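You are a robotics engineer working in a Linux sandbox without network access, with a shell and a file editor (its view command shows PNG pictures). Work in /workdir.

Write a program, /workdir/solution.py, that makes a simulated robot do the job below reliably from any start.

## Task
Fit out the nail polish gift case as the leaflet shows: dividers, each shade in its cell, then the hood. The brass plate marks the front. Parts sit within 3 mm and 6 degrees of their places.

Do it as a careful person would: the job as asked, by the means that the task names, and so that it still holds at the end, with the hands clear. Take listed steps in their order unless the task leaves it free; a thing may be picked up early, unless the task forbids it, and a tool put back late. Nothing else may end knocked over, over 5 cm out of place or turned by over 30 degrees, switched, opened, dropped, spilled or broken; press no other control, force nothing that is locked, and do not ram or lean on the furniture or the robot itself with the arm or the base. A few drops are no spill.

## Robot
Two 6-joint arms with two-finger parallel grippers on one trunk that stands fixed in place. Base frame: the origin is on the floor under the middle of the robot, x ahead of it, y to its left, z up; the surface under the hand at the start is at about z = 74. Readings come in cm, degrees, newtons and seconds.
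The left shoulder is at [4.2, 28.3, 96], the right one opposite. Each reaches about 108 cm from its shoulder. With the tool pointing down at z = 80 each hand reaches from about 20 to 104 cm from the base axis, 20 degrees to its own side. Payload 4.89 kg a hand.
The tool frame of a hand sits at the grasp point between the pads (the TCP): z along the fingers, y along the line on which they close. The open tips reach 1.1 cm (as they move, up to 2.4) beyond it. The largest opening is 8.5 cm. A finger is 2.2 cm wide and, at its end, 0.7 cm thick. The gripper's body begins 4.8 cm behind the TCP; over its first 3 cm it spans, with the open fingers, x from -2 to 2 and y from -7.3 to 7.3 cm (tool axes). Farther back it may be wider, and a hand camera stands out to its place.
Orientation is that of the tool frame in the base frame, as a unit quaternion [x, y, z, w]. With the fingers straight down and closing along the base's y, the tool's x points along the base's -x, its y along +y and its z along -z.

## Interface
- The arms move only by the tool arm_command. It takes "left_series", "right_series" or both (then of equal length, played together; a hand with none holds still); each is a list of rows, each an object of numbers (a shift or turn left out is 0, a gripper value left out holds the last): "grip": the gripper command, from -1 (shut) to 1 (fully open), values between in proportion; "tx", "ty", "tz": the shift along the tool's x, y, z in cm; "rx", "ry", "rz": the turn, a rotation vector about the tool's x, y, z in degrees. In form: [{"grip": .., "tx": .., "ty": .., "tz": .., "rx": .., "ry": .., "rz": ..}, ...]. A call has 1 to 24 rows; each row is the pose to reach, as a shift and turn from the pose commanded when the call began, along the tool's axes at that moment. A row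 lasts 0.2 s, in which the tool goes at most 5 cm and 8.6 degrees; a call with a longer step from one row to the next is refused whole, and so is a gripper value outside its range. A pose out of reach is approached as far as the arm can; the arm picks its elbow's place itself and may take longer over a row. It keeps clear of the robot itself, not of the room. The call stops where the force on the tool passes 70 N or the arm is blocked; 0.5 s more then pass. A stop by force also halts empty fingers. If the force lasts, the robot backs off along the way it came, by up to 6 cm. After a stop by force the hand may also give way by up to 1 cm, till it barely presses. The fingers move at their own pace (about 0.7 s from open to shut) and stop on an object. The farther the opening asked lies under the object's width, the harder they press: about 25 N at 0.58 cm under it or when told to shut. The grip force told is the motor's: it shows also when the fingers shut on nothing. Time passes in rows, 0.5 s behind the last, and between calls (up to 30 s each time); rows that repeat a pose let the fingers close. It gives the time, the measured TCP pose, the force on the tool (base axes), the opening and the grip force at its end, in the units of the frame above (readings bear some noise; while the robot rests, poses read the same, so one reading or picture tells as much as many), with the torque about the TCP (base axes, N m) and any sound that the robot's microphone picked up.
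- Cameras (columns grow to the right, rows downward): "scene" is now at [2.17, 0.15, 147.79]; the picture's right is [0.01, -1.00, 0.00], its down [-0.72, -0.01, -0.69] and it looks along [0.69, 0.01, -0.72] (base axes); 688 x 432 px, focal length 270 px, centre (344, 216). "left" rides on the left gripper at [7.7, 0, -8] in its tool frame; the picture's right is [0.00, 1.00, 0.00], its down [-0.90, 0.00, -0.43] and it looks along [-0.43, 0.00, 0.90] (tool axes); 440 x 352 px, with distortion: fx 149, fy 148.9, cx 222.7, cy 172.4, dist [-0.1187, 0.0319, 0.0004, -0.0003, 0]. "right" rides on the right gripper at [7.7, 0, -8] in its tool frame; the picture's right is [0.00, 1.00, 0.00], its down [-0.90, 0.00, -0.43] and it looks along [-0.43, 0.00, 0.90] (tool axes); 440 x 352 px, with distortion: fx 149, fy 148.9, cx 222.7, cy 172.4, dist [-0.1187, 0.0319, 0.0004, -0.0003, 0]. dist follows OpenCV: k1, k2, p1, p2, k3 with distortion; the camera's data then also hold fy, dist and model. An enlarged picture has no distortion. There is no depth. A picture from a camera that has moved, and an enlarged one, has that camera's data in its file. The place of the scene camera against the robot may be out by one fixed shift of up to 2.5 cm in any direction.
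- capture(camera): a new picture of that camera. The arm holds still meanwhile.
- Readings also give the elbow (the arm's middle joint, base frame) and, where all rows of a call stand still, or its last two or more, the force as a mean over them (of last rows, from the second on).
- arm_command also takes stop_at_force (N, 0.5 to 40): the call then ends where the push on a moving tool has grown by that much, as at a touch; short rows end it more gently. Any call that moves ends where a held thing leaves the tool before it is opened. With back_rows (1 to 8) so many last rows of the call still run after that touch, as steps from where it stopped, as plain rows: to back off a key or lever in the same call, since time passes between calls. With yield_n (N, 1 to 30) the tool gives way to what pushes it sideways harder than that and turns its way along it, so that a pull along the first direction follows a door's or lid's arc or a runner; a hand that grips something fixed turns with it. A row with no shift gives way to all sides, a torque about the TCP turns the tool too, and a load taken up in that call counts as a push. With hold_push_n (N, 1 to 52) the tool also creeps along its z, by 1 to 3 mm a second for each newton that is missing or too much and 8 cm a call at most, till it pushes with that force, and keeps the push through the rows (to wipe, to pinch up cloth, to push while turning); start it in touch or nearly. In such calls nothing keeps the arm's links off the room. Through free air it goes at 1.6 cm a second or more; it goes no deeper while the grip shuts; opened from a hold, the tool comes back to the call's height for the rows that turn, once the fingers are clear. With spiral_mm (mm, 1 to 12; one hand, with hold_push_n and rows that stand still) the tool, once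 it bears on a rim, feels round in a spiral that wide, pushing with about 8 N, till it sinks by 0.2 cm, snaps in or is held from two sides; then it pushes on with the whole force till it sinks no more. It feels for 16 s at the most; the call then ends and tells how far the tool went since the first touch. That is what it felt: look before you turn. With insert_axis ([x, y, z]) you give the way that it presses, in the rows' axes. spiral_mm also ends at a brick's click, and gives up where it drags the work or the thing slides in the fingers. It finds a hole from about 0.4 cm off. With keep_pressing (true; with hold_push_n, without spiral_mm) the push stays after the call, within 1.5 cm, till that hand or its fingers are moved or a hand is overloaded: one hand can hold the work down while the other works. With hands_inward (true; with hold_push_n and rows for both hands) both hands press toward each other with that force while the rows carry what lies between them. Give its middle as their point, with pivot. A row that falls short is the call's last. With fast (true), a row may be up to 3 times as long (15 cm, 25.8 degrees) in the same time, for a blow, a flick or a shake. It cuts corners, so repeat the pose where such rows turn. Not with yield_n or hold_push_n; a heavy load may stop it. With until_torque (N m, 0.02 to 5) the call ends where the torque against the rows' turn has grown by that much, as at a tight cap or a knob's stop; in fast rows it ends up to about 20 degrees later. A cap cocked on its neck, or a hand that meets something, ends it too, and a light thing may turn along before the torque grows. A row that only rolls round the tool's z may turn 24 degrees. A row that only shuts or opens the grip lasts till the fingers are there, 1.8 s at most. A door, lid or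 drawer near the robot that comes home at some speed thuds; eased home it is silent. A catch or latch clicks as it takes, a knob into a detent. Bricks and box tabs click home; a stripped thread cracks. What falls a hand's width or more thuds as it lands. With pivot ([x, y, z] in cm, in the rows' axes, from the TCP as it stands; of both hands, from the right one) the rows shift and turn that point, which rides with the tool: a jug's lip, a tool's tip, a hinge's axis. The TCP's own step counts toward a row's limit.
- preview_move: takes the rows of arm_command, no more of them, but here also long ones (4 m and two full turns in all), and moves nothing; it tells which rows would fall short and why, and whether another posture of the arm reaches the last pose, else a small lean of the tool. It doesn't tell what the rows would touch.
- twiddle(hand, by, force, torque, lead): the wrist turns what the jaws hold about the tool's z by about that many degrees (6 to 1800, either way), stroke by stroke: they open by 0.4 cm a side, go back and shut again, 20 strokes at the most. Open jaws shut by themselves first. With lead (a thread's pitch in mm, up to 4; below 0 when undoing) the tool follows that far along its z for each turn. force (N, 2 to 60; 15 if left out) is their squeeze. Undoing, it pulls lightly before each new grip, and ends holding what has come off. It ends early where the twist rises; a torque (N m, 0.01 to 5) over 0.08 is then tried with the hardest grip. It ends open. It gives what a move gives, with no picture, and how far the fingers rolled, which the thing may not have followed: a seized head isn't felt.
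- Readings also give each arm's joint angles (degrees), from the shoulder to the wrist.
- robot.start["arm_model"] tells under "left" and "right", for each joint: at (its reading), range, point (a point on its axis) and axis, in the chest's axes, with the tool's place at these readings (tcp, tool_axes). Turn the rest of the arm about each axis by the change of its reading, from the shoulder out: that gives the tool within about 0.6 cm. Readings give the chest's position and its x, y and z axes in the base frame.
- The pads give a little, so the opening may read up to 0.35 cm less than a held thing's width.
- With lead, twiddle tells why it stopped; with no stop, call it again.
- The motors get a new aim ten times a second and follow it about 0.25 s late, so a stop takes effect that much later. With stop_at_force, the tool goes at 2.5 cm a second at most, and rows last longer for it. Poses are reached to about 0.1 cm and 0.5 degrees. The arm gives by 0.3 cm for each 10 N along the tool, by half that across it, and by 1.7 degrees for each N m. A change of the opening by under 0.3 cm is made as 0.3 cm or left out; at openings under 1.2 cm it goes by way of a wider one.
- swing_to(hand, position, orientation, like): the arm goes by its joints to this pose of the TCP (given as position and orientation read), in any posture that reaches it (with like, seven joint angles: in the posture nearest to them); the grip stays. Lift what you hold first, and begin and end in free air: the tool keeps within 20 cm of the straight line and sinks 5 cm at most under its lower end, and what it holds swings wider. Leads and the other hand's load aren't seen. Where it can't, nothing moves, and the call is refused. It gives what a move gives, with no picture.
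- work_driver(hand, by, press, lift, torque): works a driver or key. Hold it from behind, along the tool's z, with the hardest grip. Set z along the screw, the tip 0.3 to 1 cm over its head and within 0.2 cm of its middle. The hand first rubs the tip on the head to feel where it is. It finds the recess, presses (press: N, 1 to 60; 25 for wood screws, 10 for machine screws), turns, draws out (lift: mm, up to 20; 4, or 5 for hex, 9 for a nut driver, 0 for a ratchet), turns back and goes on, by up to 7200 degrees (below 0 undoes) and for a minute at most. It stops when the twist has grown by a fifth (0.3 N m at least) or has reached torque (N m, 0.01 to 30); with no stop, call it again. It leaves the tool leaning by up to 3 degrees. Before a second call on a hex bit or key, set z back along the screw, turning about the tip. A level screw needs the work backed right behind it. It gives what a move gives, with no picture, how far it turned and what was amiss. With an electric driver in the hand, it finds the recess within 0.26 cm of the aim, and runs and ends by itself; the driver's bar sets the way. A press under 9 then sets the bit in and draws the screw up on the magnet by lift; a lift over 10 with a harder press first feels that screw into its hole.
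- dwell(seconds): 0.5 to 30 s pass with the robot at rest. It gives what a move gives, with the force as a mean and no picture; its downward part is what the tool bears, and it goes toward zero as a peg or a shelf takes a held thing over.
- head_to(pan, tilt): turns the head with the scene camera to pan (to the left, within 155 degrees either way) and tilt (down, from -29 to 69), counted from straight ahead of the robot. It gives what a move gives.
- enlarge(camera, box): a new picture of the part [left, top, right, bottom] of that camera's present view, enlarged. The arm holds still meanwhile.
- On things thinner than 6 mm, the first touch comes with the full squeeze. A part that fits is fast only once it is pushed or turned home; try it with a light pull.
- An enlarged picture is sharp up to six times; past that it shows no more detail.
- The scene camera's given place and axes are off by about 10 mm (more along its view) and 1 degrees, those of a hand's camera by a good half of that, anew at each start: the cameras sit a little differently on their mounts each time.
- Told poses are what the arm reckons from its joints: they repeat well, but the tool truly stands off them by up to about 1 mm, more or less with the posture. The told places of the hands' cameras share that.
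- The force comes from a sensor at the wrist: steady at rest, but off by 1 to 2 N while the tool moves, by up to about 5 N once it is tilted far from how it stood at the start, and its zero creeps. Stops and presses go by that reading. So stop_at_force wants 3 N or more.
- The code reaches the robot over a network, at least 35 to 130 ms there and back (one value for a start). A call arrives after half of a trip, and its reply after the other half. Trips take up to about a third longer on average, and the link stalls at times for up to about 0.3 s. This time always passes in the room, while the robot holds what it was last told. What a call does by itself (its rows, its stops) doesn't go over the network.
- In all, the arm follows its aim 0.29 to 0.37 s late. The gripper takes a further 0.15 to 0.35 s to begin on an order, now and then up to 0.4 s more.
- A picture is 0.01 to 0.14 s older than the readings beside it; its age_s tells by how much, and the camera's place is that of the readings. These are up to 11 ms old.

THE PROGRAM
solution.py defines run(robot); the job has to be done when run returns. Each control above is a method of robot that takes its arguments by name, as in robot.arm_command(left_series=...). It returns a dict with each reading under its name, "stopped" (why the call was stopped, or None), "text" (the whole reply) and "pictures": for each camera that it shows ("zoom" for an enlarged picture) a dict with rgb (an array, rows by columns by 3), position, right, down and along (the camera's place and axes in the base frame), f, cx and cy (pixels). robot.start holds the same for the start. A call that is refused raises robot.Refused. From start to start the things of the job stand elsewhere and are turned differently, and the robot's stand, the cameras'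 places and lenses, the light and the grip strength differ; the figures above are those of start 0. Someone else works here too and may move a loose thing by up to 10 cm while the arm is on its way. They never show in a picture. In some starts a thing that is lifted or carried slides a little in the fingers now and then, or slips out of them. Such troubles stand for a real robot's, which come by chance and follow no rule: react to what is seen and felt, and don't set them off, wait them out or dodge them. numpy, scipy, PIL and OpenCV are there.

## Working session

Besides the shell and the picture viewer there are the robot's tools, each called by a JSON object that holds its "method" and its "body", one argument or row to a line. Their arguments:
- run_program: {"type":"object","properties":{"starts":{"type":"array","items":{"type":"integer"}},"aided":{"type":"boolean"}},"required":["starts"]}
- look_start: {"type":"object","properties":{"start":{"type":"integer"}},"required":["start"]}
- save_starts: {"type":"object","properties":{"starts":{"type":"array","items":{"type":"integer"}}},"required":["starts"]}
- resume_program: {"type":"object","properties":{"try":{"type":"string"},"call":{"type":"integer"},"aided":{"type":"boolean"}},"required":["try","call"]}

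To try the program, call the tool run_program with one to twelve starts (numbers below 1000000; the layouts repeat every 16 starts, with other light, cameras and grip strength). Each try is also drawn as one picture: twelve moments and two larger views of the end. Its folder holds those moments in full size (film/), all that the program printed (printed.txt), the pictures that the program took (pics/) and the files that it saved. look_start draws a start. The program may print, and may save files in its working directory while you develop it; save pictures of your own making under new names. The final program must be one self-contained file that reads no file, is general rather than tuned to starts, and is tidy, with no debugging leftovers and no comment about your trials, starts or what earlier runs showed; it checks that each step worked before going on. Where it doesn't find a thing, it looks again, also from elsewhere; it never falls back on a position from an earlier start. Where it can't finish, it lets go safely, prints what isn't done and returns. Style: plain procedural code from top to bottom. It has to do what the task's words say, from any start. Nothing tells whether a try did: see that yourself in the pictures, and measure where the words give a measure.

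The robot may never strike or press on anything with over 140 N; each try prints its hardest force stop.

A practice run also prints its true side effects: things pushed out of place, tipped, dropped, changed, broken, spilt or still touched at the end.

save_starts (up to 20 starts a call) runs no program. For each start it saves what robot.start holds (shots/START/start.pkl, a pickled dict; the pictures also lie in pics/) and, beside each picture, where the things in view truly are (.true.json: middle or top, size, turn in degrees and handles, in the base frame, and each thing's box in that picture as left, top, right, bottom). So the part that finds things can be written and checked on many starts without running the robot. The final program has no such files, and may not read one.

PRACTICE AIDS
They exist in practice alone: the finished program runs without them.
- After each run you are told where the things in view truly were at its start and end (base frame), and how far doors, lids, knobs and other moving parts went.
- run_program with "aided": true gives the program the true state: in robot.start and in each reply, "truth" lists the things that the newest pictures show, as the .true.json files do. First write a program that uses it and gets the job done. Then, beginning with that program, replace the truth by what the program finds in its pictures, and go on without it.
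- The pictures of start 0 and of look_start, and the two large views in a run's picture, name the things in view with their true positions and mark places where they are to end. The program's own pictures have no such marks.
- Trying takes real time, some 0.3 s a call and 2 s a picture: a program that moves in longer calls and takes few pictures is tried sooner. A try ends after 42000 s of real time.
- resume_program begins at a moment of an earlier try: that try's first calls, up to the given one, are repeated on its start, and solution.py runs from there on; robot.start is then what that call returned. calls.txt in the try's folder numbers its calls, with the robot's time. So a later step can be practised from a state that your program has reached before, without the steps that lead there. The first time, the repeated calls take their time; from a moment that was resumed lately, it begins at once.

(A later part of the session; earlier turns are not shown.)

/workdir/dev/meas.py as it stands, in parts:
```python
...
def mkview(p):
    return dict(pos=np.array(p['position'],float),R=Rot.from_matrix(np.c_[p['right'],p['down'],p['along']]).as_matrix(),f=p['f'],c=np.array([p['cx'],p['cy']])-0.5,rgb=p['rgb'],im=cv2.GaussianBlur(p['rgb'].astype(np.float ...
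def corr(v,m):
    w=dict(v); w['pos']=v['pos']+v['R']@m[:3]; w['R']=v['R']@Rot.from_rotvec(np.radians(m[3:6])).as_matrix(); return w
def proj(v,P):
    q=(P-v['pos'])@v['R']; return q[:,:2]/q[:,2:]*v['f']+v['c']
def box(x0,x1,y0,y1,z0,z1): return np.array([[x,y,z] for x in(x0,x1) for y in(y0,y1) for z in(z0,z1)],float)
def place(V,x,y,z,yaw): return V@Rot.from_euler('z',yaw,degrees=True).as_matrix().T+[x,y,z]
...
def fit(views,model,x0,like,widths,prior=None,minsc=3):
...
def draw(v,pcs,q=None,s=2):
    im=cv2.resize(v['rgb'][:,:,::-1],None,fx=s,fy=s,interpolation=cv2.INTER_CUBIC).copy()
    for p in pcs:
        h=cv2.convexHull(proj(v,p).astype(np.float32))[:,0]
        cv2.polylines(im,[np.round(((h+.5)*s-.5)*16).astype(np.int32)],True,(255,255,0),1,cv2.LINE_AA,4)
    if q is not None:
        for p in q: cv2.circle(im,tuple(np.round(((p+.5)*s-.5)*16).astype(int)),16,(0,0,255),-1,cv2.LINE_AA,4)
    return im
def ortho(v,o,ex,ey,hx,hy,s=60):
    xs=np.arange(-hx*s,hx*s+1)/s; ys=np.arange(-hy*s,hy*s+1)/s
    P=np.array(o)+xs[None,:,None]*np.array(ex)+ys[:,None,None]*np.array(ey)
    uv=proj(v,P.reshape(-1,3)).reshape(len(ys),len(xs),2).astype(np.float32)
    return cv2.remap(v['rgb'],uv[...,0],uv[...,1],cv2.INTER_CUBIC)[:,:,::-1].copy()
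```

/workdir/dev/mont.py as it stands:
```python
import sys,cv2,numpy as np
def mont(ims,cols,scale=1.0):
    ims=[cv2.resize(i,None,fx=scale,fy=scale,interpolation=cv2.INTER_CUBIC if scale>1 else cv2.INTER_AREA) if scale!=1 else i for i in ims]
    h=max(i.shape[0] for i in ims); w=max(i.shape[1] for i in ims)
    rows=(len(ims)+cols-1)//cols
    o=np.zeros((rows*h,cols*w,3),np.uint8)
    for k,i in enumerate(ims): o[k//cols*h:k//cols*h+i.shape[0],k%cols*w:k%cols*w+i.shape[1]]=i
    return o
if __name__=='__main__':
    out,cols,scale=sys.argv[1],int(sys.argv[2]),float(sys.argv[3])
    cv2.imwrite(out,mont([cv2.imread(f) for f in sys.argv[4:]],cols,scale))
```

View /workdir/dev/a.png

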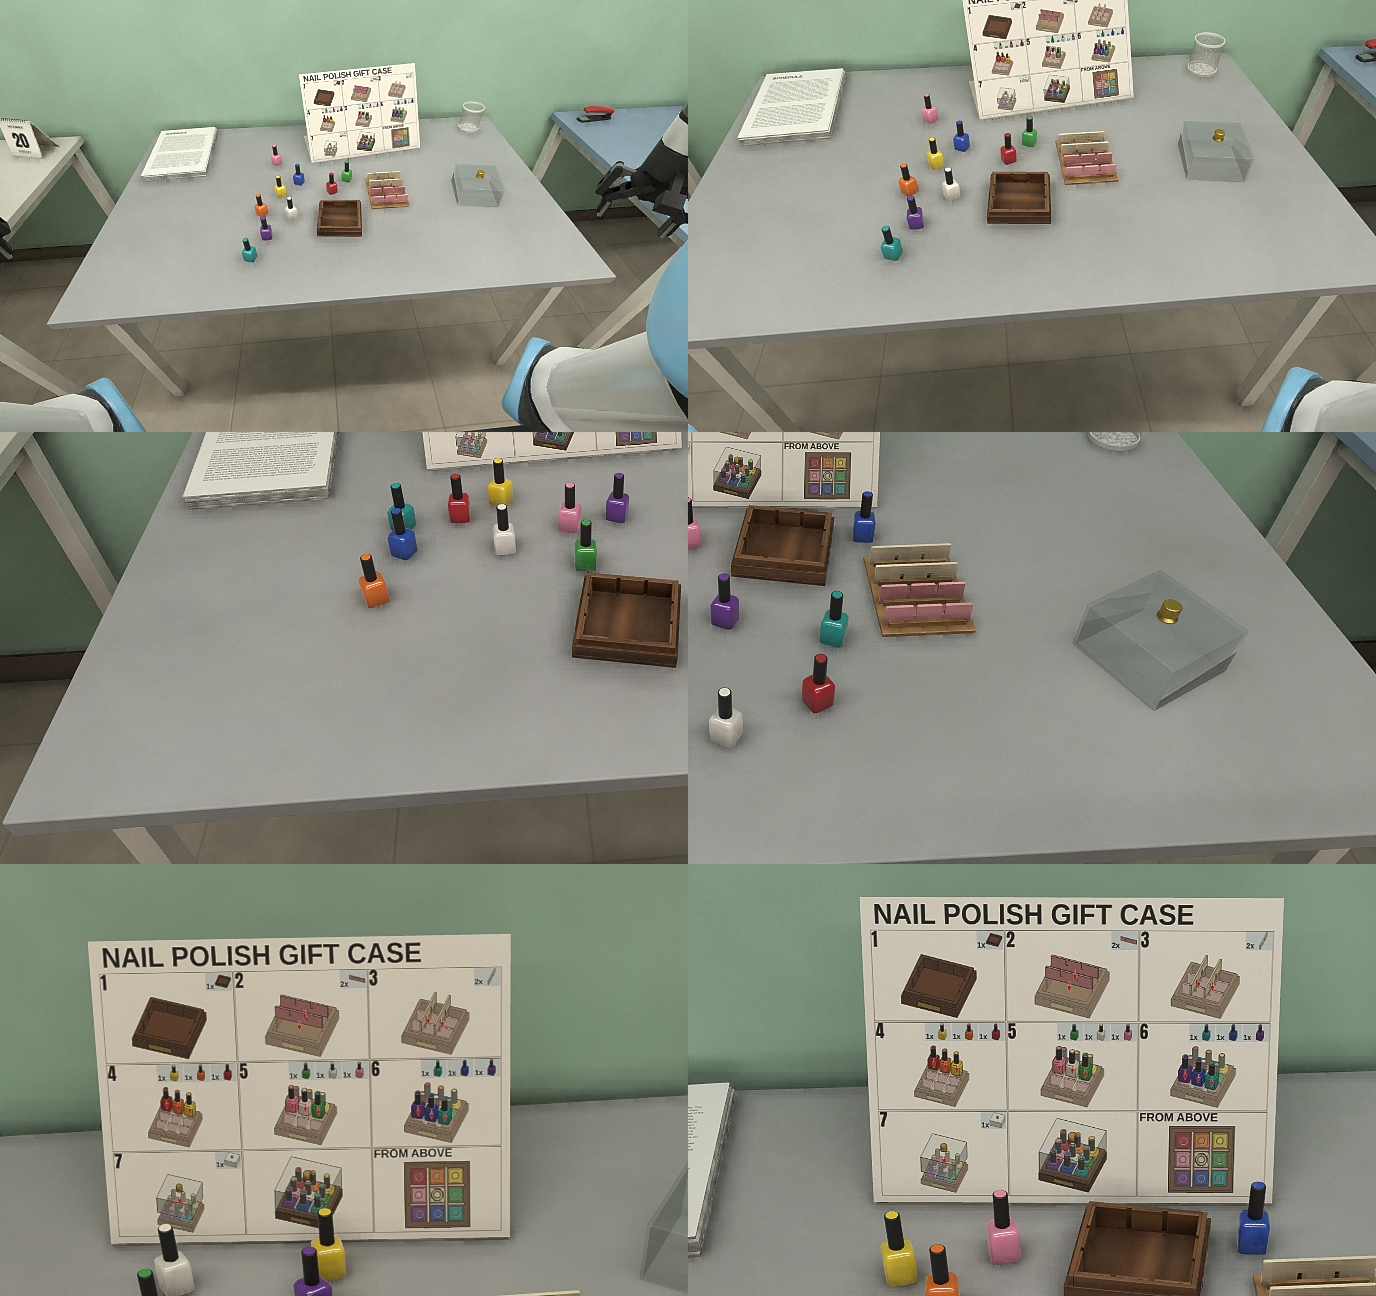

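```bash
cd /workdir/dev; cat > m_col.py <<'EOF'
from meas import *
import json,collections
np.set_printoptions(suppress=True,linewidth=150,precision=2)
def hsv(c):
    h=cv2.cvtColor((np.atleast_2d(c)[None]/255.).astype(np.float32),cv2.COLOR_RGB2HSV)[0]; return h
def white(rgb):
    p=rgb.reshape(-1,3).astype(float); mx=p.max(1); ok=((mx-p.min(1))<0.2*mx)&(mx>80); return np.median(p[ok],0)
st=collections.defaultdict(list)
for s in (2,5,8,9,10,13):
    L=pickle.load(open(f'/workdir/runs/005_start{s}/log.pkl','rb')); T=L[0][1]
    vs={l[0]:mkview(l[1]) for l in L[1:]}
    B=[t for t in T if 'bottle' in t['name']]
    def ring(a,c,z): return np.array([[sx*u,sy*w,z] for sx in(-1,1) for sy in(-1,1) for u,w in((a,a-c),(a-c,a),(a-c*.293,a-c*.293))])
    # camera correction from dark caps
    v=vs['all']; dark=cv2.GaussianBlur((v['im'].max(2)<60).astype(np.float32),(0,0),2)
    P=np.array([[*b['centre'][:2],79.6] for b in B]); uv=proj(v,P)
    best=max(((dark[np.clip((uv[:,1]+dy).astype(int),0,431),np.clip((uv[:,0]+dx).astype(int),0,687)].sum(),dx,dy) for dx in range(-30,31) for dy in range(-30,31)))
    m=np.array([0,0,0,best[2]/v['f']*57.3,-best[1]/v['f']*57.3,0])
    C=[t for t in T if 'case' in t['name']][0]
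    def circ(r,z,n=12): t=np.arange(n)*2*np.pi/n; return np.c_[r*np.cos(t),r*np.sin(t),np.full(n,z)]
    def model(x,k):
        p=[]
        for b in B: p+=[place(np.vstack([ring(1.35,.48,0),ring(1.5,.48,.18),ring(1.5,.48,3.3),ring(1.24,.48,3.74)]),*b['centre'][:2],74,b['yaw']),place(np.vstack([circ(.77,3.8),circ(.74,7.46)]),*b['centre'][:2],74,0)]
        p+=[place(box(-6.46,6.46,-6.46,6.46,0,2.2),*C['centre'][:2],74,C['yaw']),place(box(-6.08,6.08,-6.08,6.08,0,3.2),*C['centre'][:2],74,C['yaw'])]
        return p,x
    like=lambda c: np.maximum(np.clip(((c.max(-1)-c.min(-1))/(c.max(-1)+10)-.15)/.1,0,1),np.clip((260-c.sum(-1))/80,0,1))
    m,r,_=fit([vs['L'],vs['R']],model,m,like,[10,6,3,3]); print(s,m,np.median(abs(np.concatenate(r))))
    for tag in 'LR':
        v=corr(vs[tag],m); w=white(v['rgb'])
        def add(n,P):
            uv=np.round(proj(v,P)).astype(int); ok=(uv[:,0]>0)&(uv[:,0]<687)&(uv[:,1]>0)&(uv[:,1]<430)
            if ok.all(): st[n]+=list(hsv(v['im'][uv[:,1],uv[:,0]]/w*100))
        rg=np.random.default_rng(0)
        for t in T:
            c=np.array(t['centre']); n=t['name'].replace(' polish bottle','')
            if 'bottle' in t['name']:
                add(n,c+[0,0,-2.4]+rg.uniform(-1,1,(30,3))*[.8,1,.8]); add('cap',c+[0,0,2]+rg.uniform(-1,1,(10,3))*[.3,.4,.5])
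            elif 'case' in n: add(n,place(rg.uniform(-1,1,(100,3))*[5.8,5.8,1],*c,t['yaw']))
            elif 'divider' in n: add(n,c+[0,0,.7]+rg.uniform(-1,1,(50,3))*[.1,5,.7]); add('rack',c+[-1,0,-1.5]+rg.uniform(-1,1,(20,3))*[.1,5,.1])
            else: add('knob',c+[0,0,3.4]+rg.uniform(-1,1,(30,3))*[.5,.6,.6]); add('hood',c+rg.uniform(-1,1,(30,3))*[4,4,1])
    v=corr(vs['leaf'],m); w=white(v['rgb']); im=v['im']/w
    mask=((im[...,0]>1.05)&(im[...,0]>im[...,1]*.98)).astype(np.uint8); n,lab,stt,_=cv2.connectedComponentsWithStats(cv2.morphologyEx(mask,cv2.MORPH_CLOSE,np.ones((5,5)))); k=1+stt[1:,4].argmax()
    h=cv2.convexHull(np.argwhere(lab==k)[:,::-1].astype(np.int32)); q=cv2.approxPolyN(h,4)[0].reshape(-1,2).astype(float)
    st['paper']+=list(hsv(v['im'][lab==k][::200]/w*100))
    q=np.array([q[(q@d).argmax()] for d in([-1,1],[1,1],[1,-1],[-1,-1])])
    def lf(x): return place(np.array([[0,x[3]/2,0],[0,-x[3]/2,0],[x[4]*np.sin(x[5]),-x[3]/2,x[4]*np.cos(x[5])],[x[4]*np.sin(x[5]),x[3]/2,x[4]*np.cos(x[5])]]),x[0],x[1],74.2,x[2])
    o=least_squares(lambda x:(proj(v,lf(x))-q).ravel(),[105,0,0,40,28,.3]); print('  leaf',o.x[:5],np.degrees(o.x[5]),abs(o.fun).max(),w)
for n,a in st.items():
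    a=np.array(a); h=(a[:,0]+60)%360-60
    print('%14s'%n,'h',np.percentile(h,[5,50,95]).round(),'s',np.percentile(a[:,1],[5,50,95]),'v',np.percentile(a[:,2],[5,50,95])*2.55)
EOF
python3 m_col.py
```

```text
2 [ 0.25  0.71  1.1  -0.24  0.85  0.13] 0.2934262477145532
  leaf [ 98.22 -10.63  20.01  42.8   31.32] 21.592752900825104 16.522707448997693 [127. 135. 119.]
5 [-0.21  2.54  1.25 -0.79  0.53  0.5 ] 0.3286935831677529
  leaf [109.08  -6.63   1.93  42.35  29.14] 30.70992190234167 9.635692800443167 [147. 150. 139.]
8 [-0.66  0.03  1.57  0.58  0.12  1.42] 0.31296874202225355
  leaf [ 98.7    3.97 -11.42  40.85  31.64] 22.119529950059384 12.103835312458159 [133. 141. 123.]
9 [ 0.38  2.33  2.82  0.88 -0.    0.2 ] 0.2937291016168369
  leaf [ 94.52 -12.81  -0.46  42.25  30.24] 30.194843445469004 0.22699865566906396 [138. 153. 127.]
10 [-0.05  1.38  0.94 -0.27  0.58  1.03] 0.21050604353239627
  leaf [108.41 -18.84   8.38  42.35  30.29] 29.933928759928854 0.7606352558896106 [160. 169. 152.]
13 [-0.1   1.48  0.93 -0.49 -0.15 -0.43] 0.26396325917551217
  leaf [102.72  -4.02  -3.4   42.3   30.15] 30.22073439561387 0.42251354537273755 [137. 146. 131.]
     gift case h [22. 24. 25.] s [0.44 0.49 0.64] v [0.31 0.5  0.73]
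  pink divider h [-8. -4. 17.] s [0.29 0.35 0.42] v [0.74 0.92 1.21]
          rack h [-10.  29.  34.] s [0.24 0.32 0.52] v [0.76 0.9  1.35]
 cream divider h [30. 33. 37.] s [0.21 0.28 0.29] v [0.76 0.83 1.09]
           red h [-4. -3. -2.] s [0.56 0.69 0.77] v [0.76 0.89 1.  ]
           cap h [-35.  18. 280.] s [0.01 0.05 0.12] v [0.2  0.22 0.24]
        orange h [20. 21. 23.] s [0.68 0.75 0.8 ] v [0.94 1.12 1.3 ]
          pink h [-22. -21. -19.] s [0.35 0.4  0.42] v [1.   1.17 1.37]
         white h [16. 22. 28.] s [0.05 0.06 0.07] v [0.98 1.15 1.38]
         green h [119. 122. 123.] s [0.41 0.48 0.57] v [0.61 0.72 0.94]
        purple h [271. 273. 274.] s [0.46 0.53 0.61] v [0.57 0.73 0.89]
          blue h [227. 228. 229.] s [0.57 0.65 0.7 ] v [0.71 0.83 0.95]
          teal h [178. 180. 183.] s [0.08 0.61 0.68] v [0.24 0.74 1.02]
        yellow h [47. 48. 49.] s [0.55 0.73 0.79] v [0.93 1.14 1.38]
          knob h [38. 42. 48.] s [0.44 0.63 0.67] v [0.72 0.77 1.21]
          hood h [ 44. 165. 183.] s [0.02 0.04 0.6 ] v [0.78 0.87 0.93]
         paper h [-26. -12.  17.] s [0.06 0.09 0.15] v [1.01 1.43 1.52]
```

```bash
cd /workdir/dev
cat > m_hood.py <<'EOF'
from meas import *
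np.set_printoptions(suppress=True,linewidth=150,precision=3)
L=pickle.load(open('/workdir/runs/003_start0/log.pkl','rb'))
M=np.load('x_case.npy')[:6]
hv=[mkview(l[3]) for l in L if l[0]=='hood']
def circ(r,z,n=24): t=np.arange(n)*2*np.pi/n; return np.c_[r*np.cos(t),r*np.sin(t),np.full(n,z)]
def km(x,k): return [place(np.vstack([circ(x[2],x[3]),circ(x[2],x[3]+.1)]),x[0],x[1],74,0),place(np.vstack([circ(x[4],7.1),circ(x[4],x[5])]),x[0],x[1],74,0)],M
x0=np.array([81.4,-37.3,1.1,6.8,1.0,8.7])
x,r,obs=fit(hv,km,x0,warm,[10,5,3,3]); print('knob',x,[round(float(np.median(abs(a))),2) for a in r])
def bm(y,k): return [place(box(-y[3],y[3],-y[3],y[3],0,y[4]),y[0],y[1],74,y[2])],M
y0=np.array([x[0],x[1],-133,6.4,6.8])
y,r,obs=fit(hv,bm,y0,lambda c:-np.log(c[...,0]+1)*10,[5,3,2,2],minsc=.3); print('outer',y,[round(float(np.median(abs(a))),2) for a in r])
Rh=Rot.from_euler('z',y[2],degrees=True).as_matrix()
for k in (1,3,5,6):
    v=corr(hv[k],M)
    c=Rh.T@(v['pos']-[y[0],y[1],74]); print('view',k,'cam',c)
    for z in (y[4],0.0):
        o=ortho(v,[y[0],y[1],74+z],Rh[:,0],Rh[:,1],11,11,50).astype(float).mean(2)
        for nm,pr in (('x',o[350:480].mean(0)),('y',o[:,350:480].mean(1))):
            d=np.gradient(cv2.GaussianBlur(pr[None],(0,0),1)[0]); a=abs(d)
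            print('  z',round(z,1),nm,[(round(i/50-11,2),round(float(d[i]),1)) for i in range(1,len(d)-1) if a[i]>.3 and a[i]>=a[i-1] and a[i]>a[i+1] and 5.6<abs(i/50-11)<6.8])
rv=[mkview(l[3]) for l in L if l[0]=='rack']
o=ortho(corr(rv[3],M),[70.3,-17+3.6,76.6],[0,1,0],[0,0,-1],2.6,2,130)
cv2.imwrite('a.png',mont([o,draw(corr(hv[2],M),km(x,0)[0]+bm(y,0)[0],None,2)[100:620,100:780]],2))
EOF
python3 m_hood.py; python3 -c "
import cv2
a=cv2.imread('/workdir/runs/004_start0/film/09_39s.png'); print(a.shape); cv2.imwrite('b.png',a)"
```

```text
knob [ 81.412 -37.317   1.199   6.831   1.087   8.703] [0.29, 0.25, 0.3, 0.19, 0.32, 0.27, 0.23, 0.56]
outer [  81.431  -37.327 -132.77     6.437    6.794] [0.15, 0.22, 0.33, 0.38, 0.23, 0.36, 0.29, 0.41]
view 1 cam [  0.326 -11.151  28.073]
  z 6.8 x [(-6.54, 0.3), (-6.42, -2.0), (-6.32, 1.5), (-6.1, 0.6), (-5.98, -3.9), (-5.88, 0.9), (5.94, -1.3), (6.04, 3.7), (6.14, -0.6), (6.24, 0.3), (6.46, 2.0)]
  z 6.8 y [(-6.52, -1.6), (-6.44, 7.4), (-6.34, -4.9), (-6.24, 3.0), (-6.12, -0.7), (5.7, -0.6), (5.82, 0.8), (6.32, -0.4), (6.46, 1.3)]
  z 0.0 x [(-6.3, -0.6), (-6.16, 2.5), (-6.0, -0.4), (6.04, 0.5), (6.18, -3.5), (6.32, 0.7), (6.7, 1.9)]
  z 0.0 y [(-6.66, -0.5), (-6.56, 1.0), (-6.44, -7.4), (-6.3, 1.7), (-6.16, -0.8), (-5.88, -2.1), (-5.76, 8.6), (6.22, -1.3), (6.36, 0.4)]
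view 3 cam [ 0.426 -2.632 32.409]
  z 6.8 x [(-6.44, -2.6), (-6.32, 1.0), (-6.12, 0.8), (-6.02, -5.1), (-5.88, 0.9), (5.6, -0.8), (5.68, -1.0), (5.74, -1.0), (5.88, -1.1), (6.04, 3.9), (6.14, -1.5), (6.26, 0.6), (6.44, 2.1)]
  z 6.8 y [(-6.56, 0.6), (-6.48, -4.3), (-6.38, 7.1), (-6.28, -6.5), (-6.18, 1.8), (-6.1, -6.5), (-5.96, 2.3), (-5.78, 0.3), (-5.64, 0.5), (5.88, -1.0), (5.98, 1.6), (6.16, -0.3), (6.36, -1.4), (6.52, 0.3)]
  z 0.0 x [(-6.44, 0.4), (-6.32, -1.0), (-6.16, 4.0), (-6.0, -0.5), (5.76, -0.9), (5.84, -0.8), (6.14, -2.7), (6.34, -0.7), (6.42, -1.0), (6.5, -1.0), (6.58, -0.9), (6.7, -0.9), (6.78, -0.9)]
  z 0.0 y [(-6.44, 0.4), (-6.14, 4.5), (-5.98, -0.8), (6.18, -2.6), (6.36, 0.8), (6.48, -0.4)]
view 5 cam [11.127  0.367 28.085]
  z 6.8 x [(-6.46, -1.3), (-6.26, 0.4), (-5.84, -1.0), (-5.72, 0.4), (5.86, 0.3), (6.02, 0.5), (6.12, -2.5), (6.24, -1.5), (6.34, 2.6), (6.44, -4.1), (6.54, 0.8)]
  z 6.8 y [(-6.46, -2.5), (-6.22, 0.8), (-6.04, -4.4), (-5.92, 0.4), (5.88, -0.9), (6.0, 3.6), (6.12, -0.7), (6.32, -1.1), (6.42, 1.8)]
  z 0.0 x [(-6.52, 0.3), (-6.42, -0.7), (-6.22, 1.6), (5.74, -7.0), (6.14, 0.9), (6.3, -1.5), (6.42, 9.6), (6.56, -0.8), (6.64, 0.4)]
  z 0.0 y [(-6.34, -0.5), (-6.18, 3.9), (-6.02, -0.7), (6.14, -3.0), (6.3, 0.4)]
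view 6 cam [ 2.57   0.377 32.409]
  z 6.8 x [(-6.54, 0.8), (-6.44, -2.8), (-6.3, 0.8), (-6.12, 0.7), (-6.0, -6.3), (-5.9, 0.6), (5.6, -1.0), (5.94, -0.3), (6.08, 4.9), (6.18, -0.6), (6.28, 0.9), (6.34, -0.3), (6.46, 2.4)]
  z 6.8 y [(-6.6, 0.3), (-6.5, -3.7), (-6.4, 7.5), (-6.28, -8.7), (-6.18, 3.0), (-6.04, -6.9), (-5.9, 1.0), (5.9, -0.8), (6.02, 2.2), (6.32, -1.6), (6.42, 0.6)]
  z 0.0 x [(-6.38, -0.4), (-6.32, -0.5), (-6.18, 4.5), (-5.98, -0.4), (5.64, -0.6), (5.76, -0.7), (5.82, -0.8), (6.14, -3.4), (6.26, -0.9), (6.36, -0.9), (6.44, -0.9), (6.54, -0.8), (6.62, -0.8), (6.72, -0.9)]
  z 0.0 y [(-6.3, -0.5), (-6.18, 5.7), (-6.0, -0.5), (-5.78, 0.4), (-5.7, 0.3), (6.12, -2.6), (6.3, 0.6)]
(400, 640, 3)
```

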